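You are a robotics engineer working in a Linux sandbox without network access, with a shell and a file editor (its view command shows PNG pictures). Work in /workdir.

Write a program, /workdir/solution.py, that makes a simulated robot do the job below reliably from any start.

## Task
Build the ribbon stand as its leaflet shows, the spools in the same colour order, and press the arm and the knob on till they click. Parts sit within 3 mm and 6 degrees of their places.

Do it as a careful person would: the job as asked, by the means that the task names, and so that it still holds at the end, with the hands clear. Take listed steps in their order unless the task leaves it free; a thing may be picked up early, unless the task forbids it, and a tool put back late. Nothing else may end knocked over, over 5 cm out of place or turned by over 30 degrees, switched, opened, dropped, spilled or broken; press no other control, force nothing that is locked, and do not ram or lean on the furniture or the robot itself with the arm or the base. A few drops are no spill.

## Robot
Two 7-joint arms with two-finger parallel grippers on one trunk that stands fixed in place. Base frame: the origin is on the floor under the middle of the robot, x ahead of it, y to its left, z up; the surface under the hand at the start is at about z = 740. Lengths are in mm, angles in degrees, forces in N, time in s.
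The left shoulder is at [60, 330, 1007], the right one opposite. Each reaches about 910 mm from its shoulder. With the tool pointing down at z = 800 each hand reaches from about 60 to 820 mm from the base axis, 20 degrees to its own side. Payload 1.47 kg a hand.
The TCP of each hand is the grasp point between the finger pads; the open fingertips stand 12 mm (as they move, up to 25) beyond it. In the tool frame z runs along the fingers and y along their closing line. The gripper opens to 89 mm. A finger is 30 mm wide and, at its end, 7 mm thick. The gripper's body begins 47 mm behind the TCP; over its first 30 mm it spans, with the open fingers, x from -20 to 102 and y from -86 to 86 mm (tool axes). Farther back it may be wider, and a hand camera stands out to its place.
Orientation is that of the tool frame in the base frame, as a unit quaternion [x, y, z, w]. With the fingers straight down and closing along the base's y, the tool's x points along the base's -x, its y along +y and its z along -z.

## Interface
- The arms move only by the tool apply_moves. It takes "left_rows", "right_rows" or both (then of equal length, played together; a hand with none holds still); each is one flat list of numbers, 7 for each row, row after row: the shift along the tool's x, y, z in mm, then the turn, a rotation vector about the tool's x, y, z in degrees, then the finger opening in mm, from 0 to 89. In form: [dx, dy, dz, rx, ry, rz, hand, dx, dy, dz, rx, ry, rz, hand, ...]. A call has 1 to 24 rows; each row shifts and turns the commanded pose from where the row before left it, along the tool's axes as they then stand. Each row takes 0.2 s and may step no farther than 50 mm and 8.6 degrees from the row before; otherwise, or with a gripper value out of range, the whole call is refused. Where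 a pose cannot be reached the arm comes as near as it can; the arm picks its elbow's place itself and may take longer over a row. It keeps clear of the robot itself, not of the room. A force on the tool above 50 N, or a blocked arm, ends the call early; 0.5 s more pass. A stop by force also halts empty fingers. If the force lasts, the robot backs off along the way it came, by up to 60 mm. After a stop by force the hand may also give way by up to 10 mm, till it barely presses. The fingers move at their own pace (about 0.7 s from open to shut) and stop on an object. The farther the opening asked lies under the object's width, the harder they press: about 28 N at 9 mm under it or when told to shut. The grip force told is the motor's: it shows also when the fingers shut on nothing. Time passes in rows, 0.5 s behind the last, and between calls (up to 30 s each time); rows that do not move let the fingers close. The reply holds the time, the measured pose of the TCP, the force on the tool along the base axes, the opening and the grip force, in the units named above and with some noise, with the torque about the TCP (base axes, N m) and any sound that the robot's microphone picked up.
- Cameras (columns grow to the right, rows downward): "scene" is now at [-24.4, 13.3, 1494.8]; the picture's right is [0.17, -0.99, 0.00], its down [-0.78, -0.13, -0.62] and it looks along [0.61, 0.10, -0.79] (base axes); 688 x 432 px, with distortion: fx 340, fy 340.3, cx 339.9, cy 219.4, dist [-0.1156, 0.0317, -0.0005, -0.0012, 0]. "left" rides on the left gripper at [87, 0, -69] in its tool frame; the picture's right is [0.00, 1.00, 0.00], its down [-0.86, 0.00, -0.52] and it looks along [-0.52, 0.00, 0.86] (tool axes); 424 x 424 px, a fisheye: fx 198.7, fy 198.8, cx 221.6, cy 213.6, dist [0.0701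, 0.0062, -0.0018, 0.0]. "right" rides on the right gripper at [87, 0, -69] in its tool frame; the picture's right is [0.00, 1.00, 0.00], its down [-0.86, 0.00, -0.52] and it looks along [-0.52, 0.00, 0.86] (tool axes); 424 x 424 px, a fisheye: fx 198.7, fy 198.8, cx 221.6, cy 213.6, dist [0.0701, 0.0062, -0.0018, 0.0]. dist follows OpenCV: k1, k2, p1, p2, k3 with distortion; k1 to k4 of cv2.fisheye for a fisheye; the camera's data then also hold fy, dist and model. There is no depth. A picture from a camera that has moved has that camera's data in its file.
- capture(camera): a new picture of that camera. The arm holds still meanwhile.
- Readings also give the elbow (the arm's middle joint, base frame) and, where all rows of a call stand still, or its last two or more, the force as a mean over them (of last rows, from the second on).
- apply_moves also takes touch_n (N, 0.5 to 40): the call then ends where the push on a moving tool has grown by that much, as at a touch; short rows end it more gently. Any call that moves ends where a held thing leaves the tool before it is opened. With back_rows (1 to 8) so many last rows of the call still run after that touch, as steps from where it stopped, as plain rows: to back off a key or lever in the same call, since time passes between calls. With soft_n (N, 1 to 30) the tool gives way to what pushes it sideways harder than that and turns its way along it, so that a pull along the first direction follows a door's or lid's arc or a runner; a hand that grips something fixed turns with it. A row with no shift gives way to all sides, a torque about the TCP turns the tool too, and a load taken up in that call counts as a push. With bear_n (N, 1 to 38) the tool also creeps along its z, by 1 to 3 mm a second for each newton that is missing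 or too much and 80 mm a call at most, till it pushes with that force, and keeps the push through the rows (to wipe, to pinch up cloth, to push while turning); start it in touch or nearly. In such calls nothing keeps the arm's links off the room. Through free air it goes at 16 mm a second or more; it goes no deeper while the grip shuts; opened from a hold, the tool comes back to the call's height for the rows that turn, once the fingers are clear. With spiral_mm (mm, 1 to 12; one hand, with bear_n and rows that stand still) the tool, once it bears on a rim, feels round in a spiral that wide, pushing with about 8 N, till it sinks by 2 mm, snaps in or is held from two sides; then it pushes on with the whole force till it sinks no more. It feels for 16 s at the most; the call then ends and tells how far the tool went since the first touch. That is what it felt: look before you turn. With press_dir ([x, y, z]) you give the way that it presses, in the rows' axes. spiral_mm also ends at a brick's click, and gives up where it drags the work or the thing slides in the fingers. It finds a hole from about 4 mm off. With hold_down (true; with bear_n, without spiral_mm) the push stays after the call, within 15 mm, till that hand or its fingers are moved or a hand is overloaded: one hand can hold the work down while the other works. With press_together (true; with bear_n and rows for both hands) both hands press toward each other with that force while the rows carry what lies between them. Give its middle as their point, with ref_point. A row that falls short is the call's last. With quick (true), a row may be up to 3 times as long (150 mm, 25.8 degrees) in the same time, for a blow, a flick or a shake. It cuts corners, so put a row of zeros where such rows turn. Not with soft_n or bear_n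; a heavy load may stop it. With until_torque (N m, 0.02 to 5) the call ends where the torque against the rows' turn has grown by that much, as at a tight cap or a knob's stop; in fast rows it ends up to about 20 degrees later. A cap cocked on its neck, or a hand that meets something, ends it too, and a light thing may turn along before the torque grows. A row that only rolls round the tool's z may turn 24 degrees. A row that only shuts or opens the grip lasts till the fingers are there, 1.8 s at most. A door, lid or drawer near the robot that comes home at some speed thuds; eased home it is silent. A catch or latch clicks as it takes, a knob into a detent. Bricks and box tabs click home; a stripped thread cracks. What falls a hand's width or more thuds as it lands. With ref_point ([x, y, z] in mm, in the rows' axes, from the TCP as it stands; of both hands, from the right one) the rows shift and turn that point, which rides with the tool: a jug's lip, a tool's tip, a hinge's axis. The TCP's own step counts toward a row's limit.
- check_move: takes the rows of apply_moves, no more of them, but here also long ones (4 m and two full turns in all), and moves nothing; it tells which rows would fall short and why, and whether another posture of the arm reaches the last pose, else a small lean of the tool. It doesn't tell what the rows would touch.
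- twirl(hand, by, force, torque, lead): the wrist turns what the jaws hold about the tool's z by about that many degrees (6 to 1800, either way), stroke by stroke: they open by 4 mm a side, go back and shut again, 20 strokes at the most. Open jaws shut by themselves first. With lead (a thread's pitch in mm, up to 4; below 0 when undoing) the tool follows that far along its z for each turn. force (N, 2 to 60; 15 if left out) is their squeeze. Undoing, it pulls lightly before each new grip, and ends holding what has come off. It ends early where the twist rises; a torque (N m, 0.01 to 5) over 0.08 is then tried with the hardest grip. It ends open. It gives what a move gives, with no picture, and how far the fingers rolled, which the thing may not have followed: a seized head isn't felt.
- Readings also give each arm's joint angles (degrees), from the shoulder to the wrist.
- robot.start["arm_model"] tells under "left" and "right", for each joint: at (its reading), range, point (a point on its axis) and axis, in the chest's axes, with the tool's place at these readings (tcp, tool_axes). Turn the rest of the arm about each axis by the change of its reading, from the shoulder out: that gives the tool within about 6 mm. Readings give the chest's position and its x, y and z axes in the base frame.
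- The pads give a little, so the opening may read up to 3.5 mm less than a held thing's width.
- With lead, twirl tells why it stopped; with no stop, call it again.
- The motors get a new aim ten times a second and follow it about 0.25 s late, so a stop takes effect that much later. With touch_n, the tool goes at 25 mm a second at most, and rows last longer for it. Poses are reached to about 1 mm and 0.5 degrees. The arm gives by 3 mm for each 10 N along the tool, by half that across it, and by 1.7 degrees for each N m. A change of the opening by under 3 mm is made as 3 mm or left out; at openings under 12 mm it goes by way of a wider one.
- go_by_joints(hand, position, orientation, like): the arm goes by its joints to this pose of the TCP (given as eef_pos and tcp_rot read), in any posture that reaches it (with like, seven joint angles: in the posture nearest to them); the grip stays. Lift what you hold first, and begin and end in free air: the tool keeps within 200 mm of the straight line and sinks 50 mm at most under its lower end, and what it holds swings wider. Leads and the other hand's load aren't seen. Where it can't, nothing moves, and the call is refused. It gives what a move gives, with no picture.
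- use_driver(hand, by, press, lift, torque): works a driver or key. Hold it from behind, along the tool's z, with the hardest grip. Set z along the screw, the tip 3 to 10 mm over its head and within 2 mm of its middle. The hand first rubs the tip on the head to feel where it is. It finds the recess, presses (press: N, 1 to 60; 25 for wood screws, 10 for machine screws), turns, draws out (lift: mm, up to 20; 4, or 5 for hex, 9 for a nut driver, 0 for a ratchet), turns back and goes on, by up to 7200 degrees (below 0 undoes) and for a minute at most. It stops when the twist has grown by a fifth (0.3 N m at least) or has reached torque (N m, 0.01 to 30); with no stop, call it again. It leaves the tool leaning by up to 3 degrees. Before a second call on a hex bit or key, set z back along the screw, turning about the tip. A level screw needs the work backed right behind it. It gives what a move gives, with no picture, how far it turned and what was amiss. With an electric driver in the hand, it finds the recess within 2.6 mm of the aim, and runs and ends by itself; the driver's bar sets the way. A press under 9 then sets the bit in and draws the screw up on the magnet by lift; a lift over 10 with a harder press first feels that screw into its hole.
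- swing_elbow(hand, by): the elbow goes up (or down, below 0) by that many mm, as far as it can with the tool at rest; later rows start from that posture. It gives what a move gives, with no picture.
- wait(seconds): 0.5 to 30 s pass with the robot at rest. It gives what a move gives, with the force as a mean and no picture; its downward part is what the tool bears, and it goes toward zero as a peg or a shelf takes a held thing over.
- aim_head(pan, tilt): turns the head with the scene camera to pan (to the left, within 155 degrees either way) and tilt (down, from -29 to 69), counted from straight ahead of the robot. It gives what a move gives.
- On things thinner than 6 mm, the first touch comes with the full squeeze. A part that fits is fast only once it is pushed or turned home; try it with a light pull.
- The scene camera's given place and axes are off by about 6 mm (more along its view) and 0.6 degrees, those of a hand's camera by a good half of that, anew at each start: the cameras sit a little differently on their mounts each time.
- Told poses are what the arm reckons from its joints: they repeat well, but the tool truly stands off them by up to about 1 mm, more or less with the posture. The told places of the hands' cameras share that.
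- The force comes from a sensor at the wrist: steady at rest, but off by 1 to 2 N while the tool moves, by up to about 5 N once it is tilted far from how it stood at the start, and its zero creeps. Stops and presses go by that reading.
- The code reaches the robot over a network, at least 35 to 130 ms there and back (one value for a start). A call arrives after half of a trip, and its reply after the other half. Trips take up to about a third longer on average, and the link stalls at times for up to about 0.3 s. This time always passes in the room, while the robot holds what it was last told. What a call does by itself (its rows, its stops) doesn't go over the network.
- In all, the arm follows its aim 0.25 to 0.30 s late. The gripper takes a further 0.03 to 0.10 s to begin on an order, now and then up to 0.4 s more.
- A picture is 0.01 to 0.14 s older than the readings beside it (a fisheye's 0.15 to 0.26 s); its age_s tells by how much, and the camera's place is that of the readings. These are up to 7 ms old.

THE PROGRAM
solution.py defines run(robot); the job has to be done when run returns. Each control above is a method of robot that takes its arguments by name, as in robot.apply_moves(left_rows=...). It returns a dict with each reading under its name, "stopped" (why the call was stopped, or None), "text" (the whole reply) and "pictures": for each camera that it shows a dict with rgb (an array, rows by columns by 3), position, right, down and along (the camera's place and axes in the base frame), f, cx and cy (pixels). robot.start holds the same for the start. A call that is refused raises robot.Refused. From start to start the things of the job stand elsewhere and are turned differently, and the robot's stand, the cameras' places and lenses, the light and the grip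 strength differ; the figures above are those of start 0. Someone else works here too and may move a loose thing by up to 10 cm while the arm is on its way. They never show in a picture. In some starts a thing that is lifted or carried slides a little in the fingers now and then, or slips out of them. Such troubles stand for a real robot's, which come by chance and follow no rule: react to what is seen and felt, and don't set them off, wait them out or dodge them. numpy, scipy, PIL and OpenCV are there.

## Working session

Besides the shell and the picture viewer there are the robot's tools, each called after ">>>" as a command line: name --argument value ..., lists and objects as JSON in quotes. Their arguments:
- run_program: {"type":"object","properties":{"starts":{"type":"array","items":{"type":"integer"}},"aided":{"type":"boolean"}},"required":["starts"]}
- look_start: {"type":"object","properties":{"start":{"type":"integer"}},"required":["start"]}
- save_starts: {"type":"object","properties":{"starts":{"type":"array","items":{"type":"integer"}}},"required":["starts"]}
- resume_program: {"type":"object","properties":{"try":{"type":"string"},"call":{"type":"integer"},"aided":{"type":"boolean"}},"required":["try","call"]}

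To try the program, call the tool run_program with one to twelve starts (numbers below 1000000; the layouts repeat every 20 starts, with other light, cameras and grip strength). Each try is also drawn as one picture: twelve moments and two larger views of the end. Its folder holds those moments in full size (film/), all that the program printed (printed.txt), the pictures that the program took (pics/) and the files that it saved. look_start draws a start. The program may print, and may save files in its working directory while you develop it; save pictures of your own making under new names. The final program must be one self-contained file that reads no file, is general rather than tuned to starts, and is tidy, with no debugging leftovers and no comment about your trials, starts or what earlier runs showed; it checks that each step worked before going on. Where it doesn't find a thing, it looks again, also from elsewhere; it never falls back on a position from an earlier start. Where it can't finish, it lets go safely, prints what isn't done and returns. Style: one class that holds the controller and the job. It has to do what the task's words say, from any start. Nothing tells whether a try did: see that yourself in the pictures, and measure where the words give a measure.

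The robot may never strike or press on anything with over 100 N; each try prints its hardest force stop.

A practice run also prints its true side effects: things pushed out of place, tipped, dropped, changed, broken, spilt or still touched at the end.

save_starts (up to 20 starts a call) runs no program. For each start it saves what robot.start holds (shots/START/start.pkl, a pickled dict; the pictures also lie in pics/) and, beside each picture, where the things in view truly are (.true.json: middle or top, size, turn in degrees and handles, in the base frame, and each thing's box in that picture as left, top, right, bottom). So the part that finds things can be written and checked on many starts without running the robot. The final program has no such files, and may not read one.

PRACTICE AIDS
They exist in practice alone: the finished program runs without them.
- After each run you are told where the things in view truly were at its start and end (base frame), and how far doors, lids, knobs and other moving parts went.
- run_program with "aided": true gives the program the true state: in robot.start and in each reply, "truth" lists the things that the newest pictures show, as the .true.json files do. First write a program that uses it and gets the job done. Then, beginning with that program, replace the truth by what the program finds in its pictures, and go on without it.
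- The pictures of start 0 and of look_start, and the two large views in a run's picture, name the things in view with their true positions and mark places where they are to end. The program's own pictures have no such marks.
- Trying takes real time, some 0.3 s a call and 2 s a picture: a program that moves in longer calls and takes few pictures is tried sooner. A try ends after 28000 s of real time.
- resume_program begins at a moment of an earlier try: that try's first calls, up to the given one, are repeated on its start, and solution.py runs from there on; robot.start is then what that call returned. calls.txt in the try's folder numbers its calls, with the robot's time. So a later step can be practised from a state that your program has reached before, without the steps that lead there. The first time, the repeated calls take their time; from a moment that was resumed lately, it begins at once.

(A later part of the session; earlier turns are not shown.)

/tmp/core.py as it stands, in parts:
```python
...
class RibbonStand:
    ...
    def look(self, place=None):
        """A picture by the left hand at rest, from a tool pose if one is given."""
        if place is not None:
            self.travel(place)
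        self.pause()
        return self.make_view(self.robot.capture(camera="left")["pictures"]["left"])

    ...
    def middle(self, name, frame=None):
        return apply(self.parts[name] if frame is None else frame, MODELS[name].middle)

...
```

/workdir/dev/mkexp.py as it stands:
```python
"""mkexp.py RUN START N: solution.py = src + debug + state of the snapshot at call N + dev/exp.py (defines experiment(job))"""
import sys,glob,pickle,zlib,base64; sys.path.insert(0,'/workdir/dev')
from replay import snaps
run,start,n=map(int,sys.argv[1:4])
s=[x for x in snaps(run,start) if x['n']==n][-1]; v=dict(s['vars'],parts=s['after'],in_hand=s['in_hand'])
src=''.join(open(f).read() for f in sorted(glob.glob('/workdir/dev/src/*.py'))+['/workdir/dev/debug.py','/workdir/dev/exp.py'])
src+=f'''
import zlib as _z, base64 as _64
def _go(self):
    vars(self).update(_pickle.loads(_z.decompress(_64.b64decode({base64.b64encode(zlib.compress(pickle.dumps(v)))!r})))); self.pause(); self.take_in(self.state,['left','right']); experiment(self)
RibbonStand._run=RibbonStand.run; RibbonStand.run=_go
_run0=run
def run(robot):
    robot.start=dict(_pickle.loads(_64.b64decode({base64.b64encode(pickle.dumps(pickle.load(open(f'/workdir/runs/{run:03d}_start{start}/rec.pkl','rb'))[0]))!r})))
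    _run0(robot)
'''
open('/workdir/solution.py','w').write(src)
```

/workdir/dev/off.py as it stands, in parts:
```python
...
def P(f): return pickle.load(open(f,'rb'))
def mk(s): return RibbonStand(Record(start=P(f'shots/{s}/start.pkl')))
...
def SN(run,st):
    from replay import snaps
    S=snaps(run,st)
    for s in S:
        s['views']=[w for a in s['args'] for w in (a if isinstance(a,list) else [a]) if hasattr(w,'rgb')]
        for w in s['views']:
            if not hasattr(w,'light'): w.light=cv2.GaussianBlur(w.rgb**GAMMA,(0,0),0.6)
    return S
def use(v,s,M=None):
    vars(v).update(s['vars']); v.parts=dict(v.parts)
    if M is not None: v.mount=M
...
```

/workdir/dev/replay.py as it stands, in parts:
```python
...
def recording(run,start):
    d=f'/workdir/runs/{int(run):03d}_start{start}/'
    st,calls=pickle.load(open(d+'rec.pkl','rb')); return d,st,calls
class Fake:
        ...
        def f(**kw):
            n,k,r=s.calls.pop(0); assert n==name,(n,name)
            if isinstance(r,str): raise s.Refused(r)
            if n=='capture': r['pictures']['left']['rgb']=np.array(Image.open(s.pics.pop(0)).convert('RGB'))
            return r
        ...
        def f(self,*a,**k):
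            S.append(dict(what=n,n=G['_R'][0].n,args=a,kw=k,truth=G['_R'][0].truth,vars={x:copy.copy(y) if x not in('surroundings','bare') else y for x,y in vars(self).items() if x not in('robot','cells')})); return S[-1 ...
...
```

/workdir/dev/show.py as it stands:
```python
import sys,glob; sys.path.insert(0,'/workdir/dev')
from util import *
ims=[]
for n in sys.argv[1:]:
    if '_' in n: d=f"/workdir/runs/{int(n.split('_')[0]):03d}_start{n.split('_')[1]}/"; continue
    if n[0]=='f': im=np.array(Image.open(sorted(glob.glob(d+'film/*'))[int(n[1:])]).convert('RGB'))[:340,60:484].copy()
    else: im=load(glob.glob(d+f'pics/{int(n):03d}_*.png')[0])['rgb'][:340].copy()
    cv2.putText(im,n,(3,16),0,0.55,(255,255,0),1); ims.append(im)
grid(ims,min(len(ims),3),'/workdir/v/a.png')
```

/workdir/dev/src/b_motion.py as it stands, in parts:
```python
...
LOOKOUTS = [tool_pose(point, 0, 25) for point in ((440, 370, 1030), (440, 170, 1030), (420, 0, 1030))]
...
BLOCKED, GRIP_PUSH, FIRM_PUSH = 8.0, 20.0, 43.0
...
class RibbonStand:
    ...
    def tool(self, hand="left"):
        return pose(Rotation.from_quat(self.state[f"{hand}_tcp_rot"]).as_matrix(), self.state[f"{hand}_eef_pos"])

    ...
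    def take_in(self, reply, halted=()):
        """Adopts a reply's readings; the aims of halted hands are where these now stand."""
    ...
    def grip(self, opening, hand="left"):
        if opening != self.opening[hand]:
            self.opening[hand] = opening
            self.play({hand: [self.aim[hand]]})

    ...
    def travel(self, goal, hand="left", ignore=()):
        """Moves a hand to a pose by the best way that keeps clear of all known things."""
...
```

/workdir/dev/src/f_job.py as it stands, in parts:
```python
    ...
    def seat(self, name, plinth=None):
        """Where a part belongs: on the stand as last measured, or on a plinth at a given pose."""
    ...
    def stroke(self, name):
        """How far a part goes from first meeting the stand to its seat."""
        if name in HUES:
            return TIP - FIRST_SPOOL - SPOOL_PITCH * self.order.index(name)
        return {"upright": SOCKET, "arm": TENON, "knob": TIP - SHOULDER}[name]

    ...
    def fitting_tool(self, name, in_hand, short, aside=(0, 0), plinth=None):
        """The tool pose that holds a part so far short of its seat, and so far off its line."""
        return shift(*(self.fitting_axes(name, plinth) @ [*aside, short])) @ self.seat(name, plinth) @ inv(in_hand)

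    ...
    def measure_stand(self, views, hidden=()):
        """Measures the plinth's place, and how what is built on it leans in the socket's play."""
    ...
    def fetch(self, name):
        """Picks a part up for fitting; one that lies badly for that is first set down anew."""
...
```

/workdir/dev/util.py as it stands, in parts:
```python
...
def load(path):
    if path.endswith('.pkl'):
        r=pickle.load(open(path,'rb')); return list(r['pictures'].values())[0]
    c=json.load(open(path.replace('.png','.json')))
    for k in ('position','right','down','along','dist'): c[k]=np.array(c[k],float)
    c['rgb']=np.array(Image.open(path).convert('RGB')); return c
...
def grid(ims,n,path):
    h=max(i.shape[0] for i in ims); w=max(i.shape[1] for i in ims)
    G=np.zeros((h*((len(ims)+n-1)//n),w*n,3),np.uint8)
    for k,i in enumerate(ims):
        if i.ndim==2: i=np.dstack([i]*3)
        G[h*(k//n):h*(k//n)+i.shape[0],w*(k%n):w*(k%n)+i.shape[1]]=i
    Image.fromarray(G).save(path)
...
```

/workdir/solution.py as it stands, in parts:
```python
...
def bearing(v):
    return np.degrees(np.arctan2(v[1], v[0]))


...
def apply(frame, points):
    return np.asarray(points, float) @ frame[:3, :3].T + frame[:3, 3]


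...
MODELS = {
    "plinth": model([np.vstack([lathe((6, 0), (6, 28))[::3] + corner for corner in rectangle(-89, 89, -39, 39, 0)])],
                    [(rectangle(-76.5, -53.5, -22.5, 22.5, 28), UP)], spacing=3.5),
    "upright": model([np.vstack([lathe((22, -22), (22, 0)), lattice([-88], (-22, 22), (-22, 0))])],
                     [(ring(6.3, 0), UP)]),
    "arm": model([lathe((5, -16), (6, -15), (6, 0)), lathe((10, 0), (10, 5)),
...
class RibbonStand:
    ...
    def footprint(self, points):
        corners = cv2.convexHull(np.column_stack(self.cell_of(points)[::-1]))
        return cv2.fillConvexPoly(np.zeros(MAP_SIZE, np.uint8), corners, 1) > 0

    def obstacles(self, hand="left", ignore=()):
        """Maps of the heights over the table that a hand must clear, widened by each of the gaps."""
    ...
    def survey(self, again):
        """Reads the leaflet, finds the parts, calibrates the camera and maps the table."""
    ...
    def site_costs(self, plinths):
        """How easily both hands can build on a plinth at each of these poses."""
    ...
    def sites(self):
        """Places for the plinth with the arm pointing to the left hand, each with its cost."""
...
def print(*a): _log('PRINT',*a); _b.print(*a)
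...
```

```bash
cd /workdir && nproc && cat > dev/surv.py <<'E'
"""surv.py RUN START...: state after the survey (replayed with that run's own program) -> /tmp/surv/START.pkl (also dev/surv/)"""
import sys,pickle,os; sys.path.insert(0,'/workdir/dev')
from replay import *
os.makedirs('/workdir/dev/surv',exist_ok=True)
for s in sys.argv[2:]:
    d,st,calls=recording(sys.argv[1],s); G={'_REPLAY':True}; exec(compile(open(d+'solution.py').read(),'s','exec'),G)
    r=G['_R'][0]=G['_Rec'](Fake(d,st,calls)); j=G['RibbonStand'](r); j.survey(*([0] if j.survey.__closure__ and int(sys.argv[1])>20 else []))
    pickle.dump({k:getattr(j,k) for k in ('table','surroundings','bare','leaflet','parts','order')},open(f'/workdir/dev/surv/{s}.pkl','wb'))
E
python3 dev/surv.py 23 0 1 4 5 6 7 8 11; python3 dev/surv.py 22 2; python3 dev/surv.py 16 12
cat > dev/t12.py <<'E'
exec(open('/workdir/dev/off.py').read())
ims=[]
for st in (4,8,0):
    v=mk(st); vars(v).update(P(f'dev/surv/{st}.pkl'))
    S=sorted(v.sites(),key=lambda p:p[0])
    print(st,len(S),[(round(c,1),f[:2,3].round().tolist(),round(bearing(f[:3,0]))) for c,f in S[:3]],v.site_costs([v.parts['plinth']]))
    h=v.obstacles()[...,0]; im=np.dstack([np.where(h>0,np.clip(80+h*2,0,255),0),v.bare*120,v.bare*0]).astype(np.uint8)
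    if S: im[v.footprint(apply(S[0][1],MODELS['plinth'].bodies[0])),2]=255
    ims.append(im[::-1,::-1].copy())
util.grid(ims,3,'v/a.png')
E
python3 dev/t12.py
```

```text
2
4 730 [(np.float64(2.5), [585.0, -104.0], 80), (np.float64(2.5), [575.0, -89.0], 80), (np.float64(2.5), [575.0, -104.0], 80)] [218.79180759]
8 1121 [(np.float64(2.3), [611.0, -50.0], 80), (np.float64(2.4), [601.0, -50.0], 80), (np.float64(2.4), [611.0, -65.0], 80)] [510.6015234]
0 1753 [(np.float64(2.4), [593.0, -87.0], 80), (np.float64(2.4), [593.0, -102.0], 80), (np.float64(2.5), [603.0, -72.0], 80)] [530.66135723]Traceback (most recent call last):
  File "/workdir/dev/surv.py", line 7, in <module>
    r=G['_R'][0]=G['_Rec'](Fake(d,st,calls)); j=G['RibbonStand'](r); j.survey(*([0] if j.survey.__closure__ and int(sys.argv[1])>20 else []))
                                                                     ~~~~~~~~^^^^^^^^^^^^^^^^^^^^^^^^^^^^^^^^^^^^^^^^^^^^^^^^^^^^^^^^^^^^^^^^
  File "s", line 1340, in g
TypeError: RibbonStand.survey() missing 1 required positional argument: 'again'
```

```bash
cd /workdir && dev/L 23 5 | awk '/build knob/{f=1} f' | grep -v travel | cut -c1-175 | sed 's/upright err[^ ]* //; s/purple err[^ ]*//' | head -48
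```

```text
 618 == build knob t 707.10
 626 relocate knob moved 1.03 sup 0.87 knob err[0.6,-0.2,0]t0
 636 picked knob (50,49,0) 1.40 w 25.70 sup 0.54 0.45 [-17.84,0.26,26.45] knob err[0.1,-0.5,-0.2]t0
 652 held [-0.29,0.24,-0.24] [0.02,0.04,0.01] sup 0.79 w 25.70 knob err[0.6,-1.4,0.7]t92
 652 stand sup 0.69 moved [-0.12,0.95,-1.17] lean 2.26 plinth err[0.3,-0.4,-0.1]t0 arm err[0.3,1.9,-0.7]t92 
 660 feed True [0,0] 5.86 [1.3,2,-1.2]
 660 press 20.00 t 752.30
 678 borne False
 692 held [0.37,0.06,20.15] [-0,-0.15,0] sup 0.59 w 25.20 knob err[0.6,8.1,1.7]t121
 692 stand sup 0.69 moved [1.5,1.89,0.42] lean 2.01 plinth err[0.6,0.2,-0.1]t0 arm err[-0.4,0.8,-0.4]t92 
 693 braced [565.1,-87.3,836.4]/[90,60] [0.7,-1.8,0.3]
 703 held [0.1,0.03,0.1] [-0,0.03,0] sup 0.60 w 25.20 knob err[0.1,7.3,1.2]t120
 703 stand sup 0.69 moved [-0.02,0.04,0.08] lean 2.00 plinth err[0.5,0.2,-0.1]t0 arm err[-0.4,0.8,-0.4]t92 
 715 feed False [1.75,-0.08] 10.11 [0.4,7.6,-0.5]
 726 held [-0.09,-0.02,0.25] [0,-0.02,-0] sup 0.60 w 25.20 knob err[0.4,7.7,1.5]t121
 726 stand sup 0.70 moved [-0.66,3.48,0.16] lean 1.88 plinth err[0,0,-0.1]t0 arm err[-0.1,1.3,-0.3]t92 
 727 braced [565.3,-83.9,836.9]/[90,60] [0.8,-3.1,0.4]
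 738 held [0.03,0.05,0.09] [-0.01,0.01,0] sup 0.61 w 25.20 knob err[0.4,7.8,1.2]t121
 738 stand sup 0.68 moved [-0.02,0.52,-0.06] lean 1.91 plinth err[0.1,0.4,-0.1]t0 arm err[-0.1,0.8,-0.3]t92 
 748 feed False [0.18,-0.01] 10.32 [-0.1,8.6,-0.1]
 759 held [0.05,-0.03,0.14] [0,0.02,-0] sup 0.58 w 25.20 knob err[0.6,8.1,1.6]t121
 759 stand sup 0.71 moved [-0.26,2.51,-0.01] lean 1.91 plinth err[-0.1,0.1,-0.1]t0 arm err[0.7,0.3,-0.3]t92 
 760 braced [565.5,-80.7,836.8]/[90,60] [0.2,-2.5,0.4]
 770 held [-0.02,0.07,0.16] [-0.01,-0,0] sup 0.59 w 25.20 knob err[1,8.7,1.5]t121
 770 stand sup 0.68 moved [-0.01,0.17,0.19] lean 1.83 plinth err[-0.1,0.3,-0.1]t0 arm err[-0.3,0.5,-0.2]t92 
 782 feed False [2.93,0] 9.92 [0.4,8.6,-1.2]
 798 held [-0.06,0,0.02] [-0,-0.01,0] sup 0.60 w 25.20 knob err[0.2,8.3,1.7]t120
 798 stand sup 0.70 moved [-0.24,5.54,-0.14] lean 1.87 plinth err[-0.2,-0.1,-0.1]t0 arm err[-0.5,1,-0.3]t92 
 799 braced [565.1,-75.1,837]/[90,60] [0.2,-3.1,0.7]
 811 held [0.02,0.03,0.03] [-0,0.01,0] sup 0.60 w 25.20 knob err[0.3,8.2,1.9]t120
 811 stand sup 0.69 moved [-0.02,0.25,-0] lean 1.88 plinth err[-0.2,0.1,-0.1]t0 arm err[-0.6,0.3,-0.3]t92 
 823 feed False [1.09,1.3] 9.23 [0.5,10.8,-1.6]
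 836 held [-0.04,-0.01,-0.03] [0,-0.01,-0] sup 0.61 w 25.20 knob err[1.2,8.2,1.5]t120
 836 stand sup 0.71 moved [-0.13,4.82,0.12] lean 1.83 plinth err[0.4,-0,-0.1]t0 arm err[0.1,1.1,-0.2]t92 
 837 braced [563.8,-70.1,837]/[89,60] [1,-2.2,0]
 848 held [0.08,0.07,0.04] [-0.01,0.02,0] sup 0.60 w 25.20 knob err[1.4,8.8,1.3]t120
 848 stand sup 0.70 moved [-0.2,-0.06,-0.03] lean 1.89 plinth err[0.1,-0.2,-0.1]t0 arm err[-0.2,0,-0.2]t92 
 861 feed False [1.61,-2.16] 10.10 [1.7,10.3,-0.9]
 875 held [-0.04,-0.09,0.03] [0.01,-0,-0] sup 0.59 w 25.20 knob err[0.6,7.9,1.5]t120
 875 stand sup 0.70 moved [-1.77,3.89,-0.07] lean 1.83 plinth err[-0.3,-0.1,-0.1]t0 arm err[-0.3,0.9,-0.3]t92 
 876 braced [564.2,-66.2,837.3]/[90,60] [0.5,-2.9,1.1]
 886 held [0.02,0.02,0.08] [-0,0.01,0] sup 0.62 w 25.20 knob err[1,8.3,2]t120
 886 stand sup 0.70 moved [-0.17,-0.03,0.05] lean 1.87 plinth err[-0.4,-0.3,-0.1]t0 arm err[-0.5,0.9,-0.3]t92 
 900 feed False [-2.08,-0.41] 12.36 [0,9,0.6]
 912 held [-0.02,-0.04,0.06] [0.01,-0,-0] sup 0.61 w 25.20 knob err[1,8.3,2]t120
 912 stand sup 0.70 moved [-0.73,1.01,0.04] lean 1.84 plinth err[0.1,-0.3,-0.1]t0 arm err[-0,0.9,-0.2]t92 
 926 feed False [4.15,0] 11.25 [0.8,7.4,-1.1]
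 927 PRINT Trouble: the knob does not go on.
```

```bash
cd /workdir && for s in 0 1 5 7 11; do echo "## $s"; dev/L 23 $s 'feed|inspect|force \[|borne|push_home' | awk '{printf "%s|", $0}' | sed 's/allow //g; s/sup \[\([0-9.]*\)[^]]*\]/s\1/g; s/ \[[-0-9.,]*\]|/|/g; s/ [a-z]* err\[[^]]*\]t[0-9]*//g; s/short //g; s/[0-9]* feed/f/g; s/[0-9]* inspect/I/g' | cut -c1-1100; echo; done
```

```text
## 0
 f True [-0.21,0] 13.63| f True [-0.21,0] -0.07| I upright -0.04 s0.68 0.00| f True [0,0.06] 5.78| 301 force [0.7,21.6,3.4]| I arm -0.35 s0.59 0.00| f True [0,0] 94.58| I red 0.34 s0.63 0.00| f True [0,0] 75.93| I yellow -0.04 s0.63 -0.23| f True [0,0] 54.28| I green -0.60 s0.62 -0.21| f True [0,0] 34.36| I blue 0.72 s0.65 0.21| f True [0.02,0] 13.36| I purple -0.86 s0.54 -0.29| 876 force [0.11,-0.44,0.6]|

## 1
 f False [0.07,-0.45] 18.42| f False [0.09,-1.02] 18.26| f True [-1.63,0] 14.30| f True [-1.63,-0.02] -0.31| I upright -0.03 s0.75 0.00| f True [0,0] 5.67| 310 force [-1.5,15.1,3.7]| I arm -0.12 s0.7 0.00| f True [0,0.03] 95.44| I red -0.43 s0.6 0.00| f True [0,0] 74.33| I yellow 0.48 s0.6 0.30| f True [0,-0.02] 53.71| I green -0.35 s0.63 -0.04| f True [0,0] 33.74| I blue -0.06 s0.71 0.21| f True [0,0.01] 12.74| I purple -0.96 s0.64 0.25| f True [0,0] 5.54| 701 force [-1.5,12.9,1.8]| I knob 0.67 s0.69 0.92|

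## 5
 f True [0,0] 14.53| f True [0,0] 0.83| I upright -0.03 s0.68 0.00| f True [0,0.16] 5.10| 268 force [-0.9,12.6,4.3]| I arm 0.23 s0.63 0.00| f True [0,0] 96.01| I red -0.17 s0.56 0.00| f True [0,0] 75.51| I yellow 0.08 s0.61 0.12| f True [0.07,0] 54.55| I green -0.54 s0.66 0.06| f True [0,0] 34.00| I blue -0.53 s0.68 0.43| f True [0.11,-0.08] 13.17| I purple -1.21 s0.61 0.81| f True [0,0] 5.86| 678 borne False| f False [1.75,-0.08] 10.11| f False [0.18,-0.01] 10.32| f False [2.93,0] 9.92| f False [1.09,1.3] 9.23| f False [1.61,-2.16] 10.10| f False [-2.08,-0.41] 12.36| f False [4.15,0] 11.25|f True [0,0] 5.21|1060 force [-0.6,20.8,0.4]|I knob 2.14 s0.58 1.66|

## 7
 f True [-0.16,0] 14.90| f True [0.77,0] 0.47| I upright -0.02 s0.76 0.00| f True [-0.43,0] 5.72| 263 force [-4.5,18.8,3.6]| I arm -0.20 s0.68 0.00| f True [0,0] 94.70| I red -0.83 s0.61 0.00| f True [0,0] 75.07| I yellow 0.63 s0.68 0.58| f True [0,0] 55.04| I green -0.22 s0.67 0.14| f True [0.26,0] 33.40| I blue -0.27 s0.74 0.30| f True [0,0] 12.57| I purple -0.76 s0.62 0.49| f True [0,0] 5.77| 759 force [-1.9,21.3,0.4]| I knob -0.14 s0.67 1.02|

## 11
 f True [-0.25,0.02] 13.15| f True [-0.25,0.02] 0.85| I upright -0.07 s0.75 0.00| f True [-0.1,0] 5.20| 248 force [-1.2,12.4,2.7]| I arm -0.11 s0.65 0.00| f True [0,0] 95.35| I red -0.17 s0.6 0.00| f True [0,0] 74.51| I yellow 0.01 s0.57 0.12| f True [0.01,0] 53.82| I green -0.74 s0.62 0.11| f True [0,0] 34.13| I blue 0.37 s0.69 0.63| f True [0,0] 13.62| I purple -2.10 s0.56 0.37| I purple 0.85 s0.71 1.84| f True [0.2,0] 3.68| 681 force [-2.6,15.8,5.6]| I knob 0.53 s0.63 1.25|
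```

```bash
cd /workdir && dev/C 23 5 658 680 | cut -c1-140; echo; dev/C 23 5 1048 1064 | cut -c1-140; dev/C 23 5 650 652 | grep pic; dev/C 23 5 690 692 | grep pic
```

```text
658 apply 2 750.3 [564.2,113.7,837.6] F [0.9,-0.6,-0.9] M [-0.03,0.11,-0.09] w 25.7  
659 apply 2 751.3 [563.8,111.5,838.5] F [0.8,0.0,-1.4] M [-0.14,0.11,-0.08] w 25.7  
660 apply 2 752.3 [564.1,110.1,838.6] F [1.3,2.0,-1.2] M [-0.11,0.11,-0.08] w 25.7  
661 apply 8 754.6 [564.0,110.3,838.4] F [1.0,1.3,-1.9] M [-0.08,0.12,-0.09] w 25.7  
662 apply 1 755.4 [564.3,109.8,838.8] F [0.9,3.4,-1.1] M [-0.12,0.13,-0.11] w 25.7 R [0.3,-2.3,0.2]  
663 apply 1 756.2 [564.6,108.7,839.2] F [0.5,4.4,-0.7] M [-0.07,0.1,-0.1] w 25.7 R [0.3,-3.5,-0.1]  
664 apply 1 757.0 [565.1,107.9,839.2] F [0.9,5.5,-1.4] M [-0.05,0.12,-0.09] w 25.7 R [-0.2,-5.6,0.8]  
665 apply 1 757.9 [565.0,106.0,838.7] F [0.9,6.7,-1.5] M [-0.02,0.11,-0.07] w 25.7 R [0.1,-7.5,0.0]  
666 apply 1 758.7 [565.3,105.6,839.0] F [0.9,7.9,-2.0] M [-0.04,0.11,-0.06] w 25.7 R [0.1,-9.5,0.6]  
667 apply 1 759.5 [564.8,103.3,838.7] F [0.9,8.2,-3.1] M [0.1,0.05,-0.01] w 25.7 R [0.2,-9.5,0.5]  
668 apply 1 760.3 [565.7,103.3,838.5] F [0.4,11.2,-2.0] M [-0.03,0.1,-0.08] w 25.7 R [-0.5,-12.1,2.6]  
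669 apply 1 761.2 [566.2,103.3,838.7] F [0.1,14.0,-2.0] M [-0.05,0.1,-0.08] w 25.7 R [-1.9,-14.9,3.7]  
670 apply 1 762.0 [566.4,103.0,838.8] F [-0.8,16.5,-1.3] M [0.01,0.12,-0.12] w 25.7 R [-1.6,-16.8,3.9]  
671 apply 1 762.8 [567.0,103.3,838.5] F [-0.7,19.1,-1.8] M [0.03,0.12,-0.09] w 25.7 R [-2.3,-19.1,4.5]  
672 apply 1 763.6 [567.8,102.3,838.7] F [-0.2,20.7,-2.0] M [0.05,0.12,-0.11] w 25.7 R [-1.7,-20.2,4.0]  
673 apply 1 764.5 [567.4,96.6,839.1] F [2.2,15.7,-3.9] M [0.03,0.08,-0.04] w 25.2 R [-1.4,-19.5,3.9]  
674 apply 8 766.7 [566.8,96.5,839.9] F [0.7,0.6,-2.0] M [-0.02,0.08,-0.06] w 25.2 R [-0.2,-1.9,0.0]  
675 apply 1 768.1 [567.0,96.3,839.6] F [-0.1,-0.4,-1.4] M [-0.03,0.09,-0.08] w 25.2 R [0.4,-0.3,0.1]  
676 apply 1 768.9 [567.3,98.0,840.0] F [0.7,-0.8,-2.1] M [-0.09,0.11,-0.1] w 25.2  
677 apply 3 770.1 [566.9,98.6,836.1] F [-1.0,0.8,-0.6] M [-0.16,0.08,-0.09] w 25.2  
678 apply 3 771.4 [566.9,98.0,838.8] F [0.8,-0.5,-2.5] M [-0.16,0.11,-0.1] w 25.2  
679 apply 8 773.6 [563.4,137.7,837.6] F [0.4,-0.8,-1.4] M [-0.04,0.05,-0.04] w 25.2  

1048 apply 8 1144.6 [560.6,143.0,838.9] F [1.1,0.1,-2.0] M [-0.2,0.14,-0.12] w 25.7  
1049 apply 1 1145.4 [561.0,141.3,839.0] F [1.1,0.9,-1.8] M [-0.23,0.16,-0.16] w 25.7 R [0.6,-3.6,0.6]  
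1050 apply 1 1146.3 [561.1,141.2,839.1] F [0.0,4.0,-1.1] M [-0.18,0.12,-0.14] w 25.7 R [0.6,-3.8,0.5]  
1051 apply 1 1147.1 [561.3,140.1,839.6] F [0.3,4.7,-0.5] M [-0.16,0.19,-0.21] w 25.7 R [0.5,-5.5,1.1]  
1052 apply 1 1147.9 [561.6,140.0,839.5] F [-0.7,6.8,-0.9] M [-0.24,0.18,-0.24] w 25.7 R [0.5,-7.7,1.0]  
1053 apply 1 1148.7 [562.0,135.1,839.8] F [-0.2,5.2,0.2] M [-0.14,0.19,-0.19] w 25.7 R [-1.0,-8.3,1.5]  
1054 apply 1 1149.6 [562.2,134.9,840.1] F [-0.5,7.9,-0.6] M [-0.14,0.15,-0.16] w 25.7 R [-1.5,-10.8,2.1]  
1055 apply 1 1150.4 [562.4,135.2,840.1] F [-0.7,10.7,0.6] M [-0.14,0.19,-0.22] w 25.7 R [-1.6,-13.2,2.7]  
1056 apply 1 1151.2 [562.7,135.1,840.4] F [-0.2,13.2,-0.1] M [-0.08,0.24,-0.26] w 25.7 R [-2.0,-14.6,4.3]  
1057 apply 1 1152.0 [563.5,134.6,840.2] F [-0.9,15.9,1.2] M [-0.08,0.2,-0.23] w 25.7 R [-2.0,-16.9,4.9]  
1058 apply 1 1152.9 [564.0,134.3,840.5] F [-1.0,18.5,0.5] M [-0.09,0.17,-0.21] w 25.7 R [-2.6,-19.4,5.5]  
1059 apply 1 1153.7 [564.2,134.1,840.5] F [-0.9,19.5,1.4] M [-0.04,0.17,-0.21] w 25.7 R [-3.2,-21.9,6.0]  
1060 apply 1 1154.5 [564.3,132.5,841.0] F [-0.6,20.8,0.4] M [-0.06,0.23,-0.26] w 25.7 R [-3.6,-24.3,6.7]  snap
1061 apply 8 1156.8 [563.9,132.4,841.1] F [-0.4,2.2,-0.8] M [-0.13,0.18,-0.21] w 25.7 R [0.5,-2.2,0.5]  
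1062 apply 1 1158.0 [564.5,132.4,841.4] F [-1.0,0.6,-0.7] M [-0.16,0.22,-0.33] w 25.7 R [0.5,-0.5,0.4]  
1063 apply 1 1159.0 [565.3,132.6,841.3] F [1.2,0.1,-2.1] M [-0.21,0.15,-0.13] w 38.4  
1064 apply 3 1160.2 [564.5,177.1,840.0] F [1.6,0.3,-1.8] M [-0.2,0.18,-0.16] w 38.4  
652 pic 703
692 pic 744
```

```bash
cd /workdir
cp -r dev/src dev/src_023
cat > dev/t13.py <<'E'
exec(open('/workdir/dev/off.py').read())
import io,contextlib
for st in (1,7,11):
    with contextlib.redirect_stdout(io.StringIO()): S=SN(23,st)
    v=mk(st); out=[]
    for s in S:
        if s['what']=='measure_stand' and len(s['views'])==2 and s['vars']['held']!='upright':
            use(v,s); name=v.held; r=[]
            for w in (s['views'],s['views'][1:]):
                use(v,s); v.measure_stand(w); r.append(v.fitting_tool(name,np.eye(4),v.stroke(name))[:3,3])
            out.append(f'{name[0]} {(r[1]-r[0]).round(1).tolist()}')
    print(st,*out)
E
python3 dev/t13.py; python3 dev/show.py 23_5 703 744 $(dev/C 23 5 340 400 | grep pic | tail -2 | head -1 | cut -d' ' -f3)
```

```text
Traceback (most recent call last):
  File "/workdir/dev/t13.py", line 10, in <module>
    use(v,s); v.measure_stand(w); r.append(v.fitting_tool(name,np.eye(4),v.stroke(name))[:3,3])
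              ~~~~~~~~~~~~~~~^^^
  File "/tmp/core.py", line 1110, in measure_stand
    raise RuntimeError("the stand is not where it was")
RuntimeError: the stand is not where it was
```

View /workdir/v/a.png

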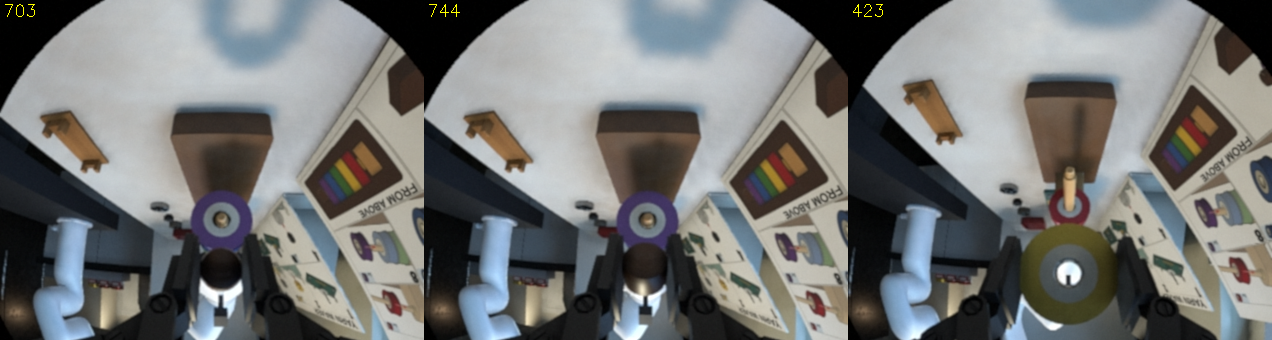

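```bash
cd /workdir && sed -i 's/use(v,s); v.measure_stand(w); r.append/use(v,s)\n                with contextlib.suppress(RuntimeError): v.measure_stand(w)\n                r.append/' dev/t13.py && python3 dev/t13.py
```

```text
1 a [-0.1, -0.1, -0.0] a [-0.3, -0.0, -0.0] r [-0.1, 0.4, 0.1] y [0.2, 0.0, 0.6] g [-0.0, -0.1, 0.3]
7 a [-0.1, -0.1, 0.0] a [-0.2, -0.0, 0.0] r [-0.5, 0.2, 0.1] r [0.0, -0.3, 0.2] r [-0.2, -0.6, 0.4] y [0.1, -0.1, 0.4] y [0.1, -0.1, 0.6]
11 a [0.1, 0.0, 0.0] a [-0.0, 0.1, 0.0] r [-0.3, 0.0, -0.1] y [0.1, -0.1, 0.4] g [-0.3, 0.3, 0.4]
```

```bash
cd /workdir && python3 - <<'E'
import pickle
for st in (1,7):
    S=pickle.load(open(f'/tmp/snap/23_{st}.pkl','rb')); print(st,S[-1]['n'],S[-1]['what'])
E
ls runs/023_start1/pics | grep -c left.png; python3 - <<'E'
import sys; sys.path.insert(0,'/workdir/dev')
from replay import *
d,st,c=recording(23,1); print(sum(n=='capture' for n,k,r in c))
E
dev/L 23 1 'inspect arm'
cat > dev/exp.py <<'E'
def experiment(j):
    j.parts['arm']=j.seat('arm'); j.done.append('arm')
    def where():
        out=set()
        for p in LOOKOUTS[:3:2]:
            j.look(p); out|={(t['name'][-5:],*map(int,t['centre']),t['tilt']) for t in _R[0].truth if 'spool' in t['name'] or 'knob' in t['name']}
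        return out
    before=where()
    for name,rise in zip(j.order+['knob'],(0,0,45,45,90,45)):
        j.fetch(name); j.travel(j.fitting_tool(name,j.in_hand,j.stroke(name)+24,(rise,0)))
        at=j.middle(name,j.tool()@j.in_hand); j.held=None; del j.parts[name]; j.grip(80.); j.take_in(j.robot.wait(seconds=3))
        now=where(); print(name,rise,at.round(),'->',now-before); before=now
E
python3 dev/mkexp.py 23 1 $(dev/L 23 1 'inspect arm' | awk '{print $1}')
```

```text
1 491 measure_stand
7 455 relocate
65
64
 320 inspect arm short -0.12 sup [0.7] allow 0.00 arm err[0.3,-0.1,0.3]t92
```

>>> resume_program --try "023_start1" --call 320 --aided true

```text
start 1: the program ran to its end; ended at 727 s after 302 calls; force stops 0; side effects: ribbon upright is still touched; picture: runs/024_start1/film.png
truly, at the start (base frame, mm): ribbon stand plinth middle [534.0, 88.0, 754.0], turned -87.0 degrees; ribbon stand upright middle [497.0, 229.0, 751.0], turned 178.0 degrees; satin ribbon spool middle [409.0, 445.0, 750.0], turned 59.0 degrees; satin ribbon spool middle [531.0, 353.0, 750.0], turned 35.0 degrees; satin ribbon spool middle [508.0, 455.0, 750.0], turned 94.0 degrees; satin ribbon spool middle [321.0, 213.0, 750.0], turned 91.0 degrees; satin ribbon spool middle [379.0, 340.0, 750.0], turned 40.0 degrees; ribbon stand arm middle [315.0, 84.0, 760.0], turned -1.0 degrees; ribbon stand knob middle [382.0, 118.0, 750.0], turned 57.0 degrees; dowel rest middle [316.0, 78.0, 750.0], turned -90.0 degrees; ribbon stand leaflet middle [715.0, 227.0, 873.0], turned -92.0 degrees; pressure cup middle [382.0, -155.0, 747.0], turned -90.0 degrees; waxer thumb nut middle [382.0, -235.0, 747.0], turned -90.0 degrees
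truly, at the end (base frame, mm): ribbon stand plinth middle [522.0, 77.0, 754.0], turned 90.0 degrees; ribbon stand upright middle [522.0, 12.0, 803.0], turned -90.0 degrees; satin ribbon spool middle [522.0, 215.0, 750.0], turned -54.0 degrees; satin ribbon spool middle [523.0, 217.0, 770.0], turned -21.0 degrees; satin ribbon spool middle [523.0, 135.0, 778.0], turned 101.0 degrees; satin ribbon spool middle [540.0, 168.0, 792.0], turned -29.0 degrees; satin ribbon spool middle [522.0, 202.0, 803.0], turned 53.0 degrees; ribbon stand arm middle [522.0, 76.0, 834.0], turned -166.0 degrees; ribbon stand knob middle [354.0, 219.0, 753.0], turned -84.0 degrees; pressure cup middle [382.0, -155.0, 747.0], turned -90.0 degrees; dowel rest middle [315.0, 78.0, 750.0], turned -90.0 degrees; waxer thumb nut middle [382.0, -235.0, 747.0], turned -90.0 degrees; ribbon stand leaflet middle [715.0, 227.0, 873.0], turned -92.0 degrees; yarn waxer leaflet middle [721.0, -295.0, 873.0], turned -90.0 degrees; worn wax ring middle [382.0, -315.0, 748.0], turned -90.0 degrees; new wax ring middle [492.0, -385.0, 748.0], turned -90.0 degrees
red 0 [521. 178. 832.] -> {('spool', 521, 213, 750, 180)}
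yellow 0 [521. 178. 832.] -> {('spool', 521, 214, 750, 180), ('spool', 523, 215, 770, 180)}
green 45 [521. 179. 876.] -> {('spool', 522, 138, 778, 0)}
blue 45 [521. 179. 876.] -> {('spool', 522, 137, 778, 0), ('spool', 525, 161, 798, 0), ('spool', 523, 216, 770, 180)}
purple 90 [521. 180. 922.] -> {('spool', 523, 217, 770, 180), ('spool', 523, 135, 778, 0), ('spool', 521, 215, 750, 180), ('spool', 522, 201, 803, 36), ('spool', 522, 201, 803, 35), ('spool', 539, 168, 792, 43)}
knob 45 [520. 178. 877.] -> {('spool', 522, 202, 803, 34), (' knob', 354, 219, 753, 90), ('spool', 540, 168, 792, 43), ('spool', 522, 215, 750, 180)}
done ['plinth', 'upright', 'arm'] calls 302 cpu 6
```

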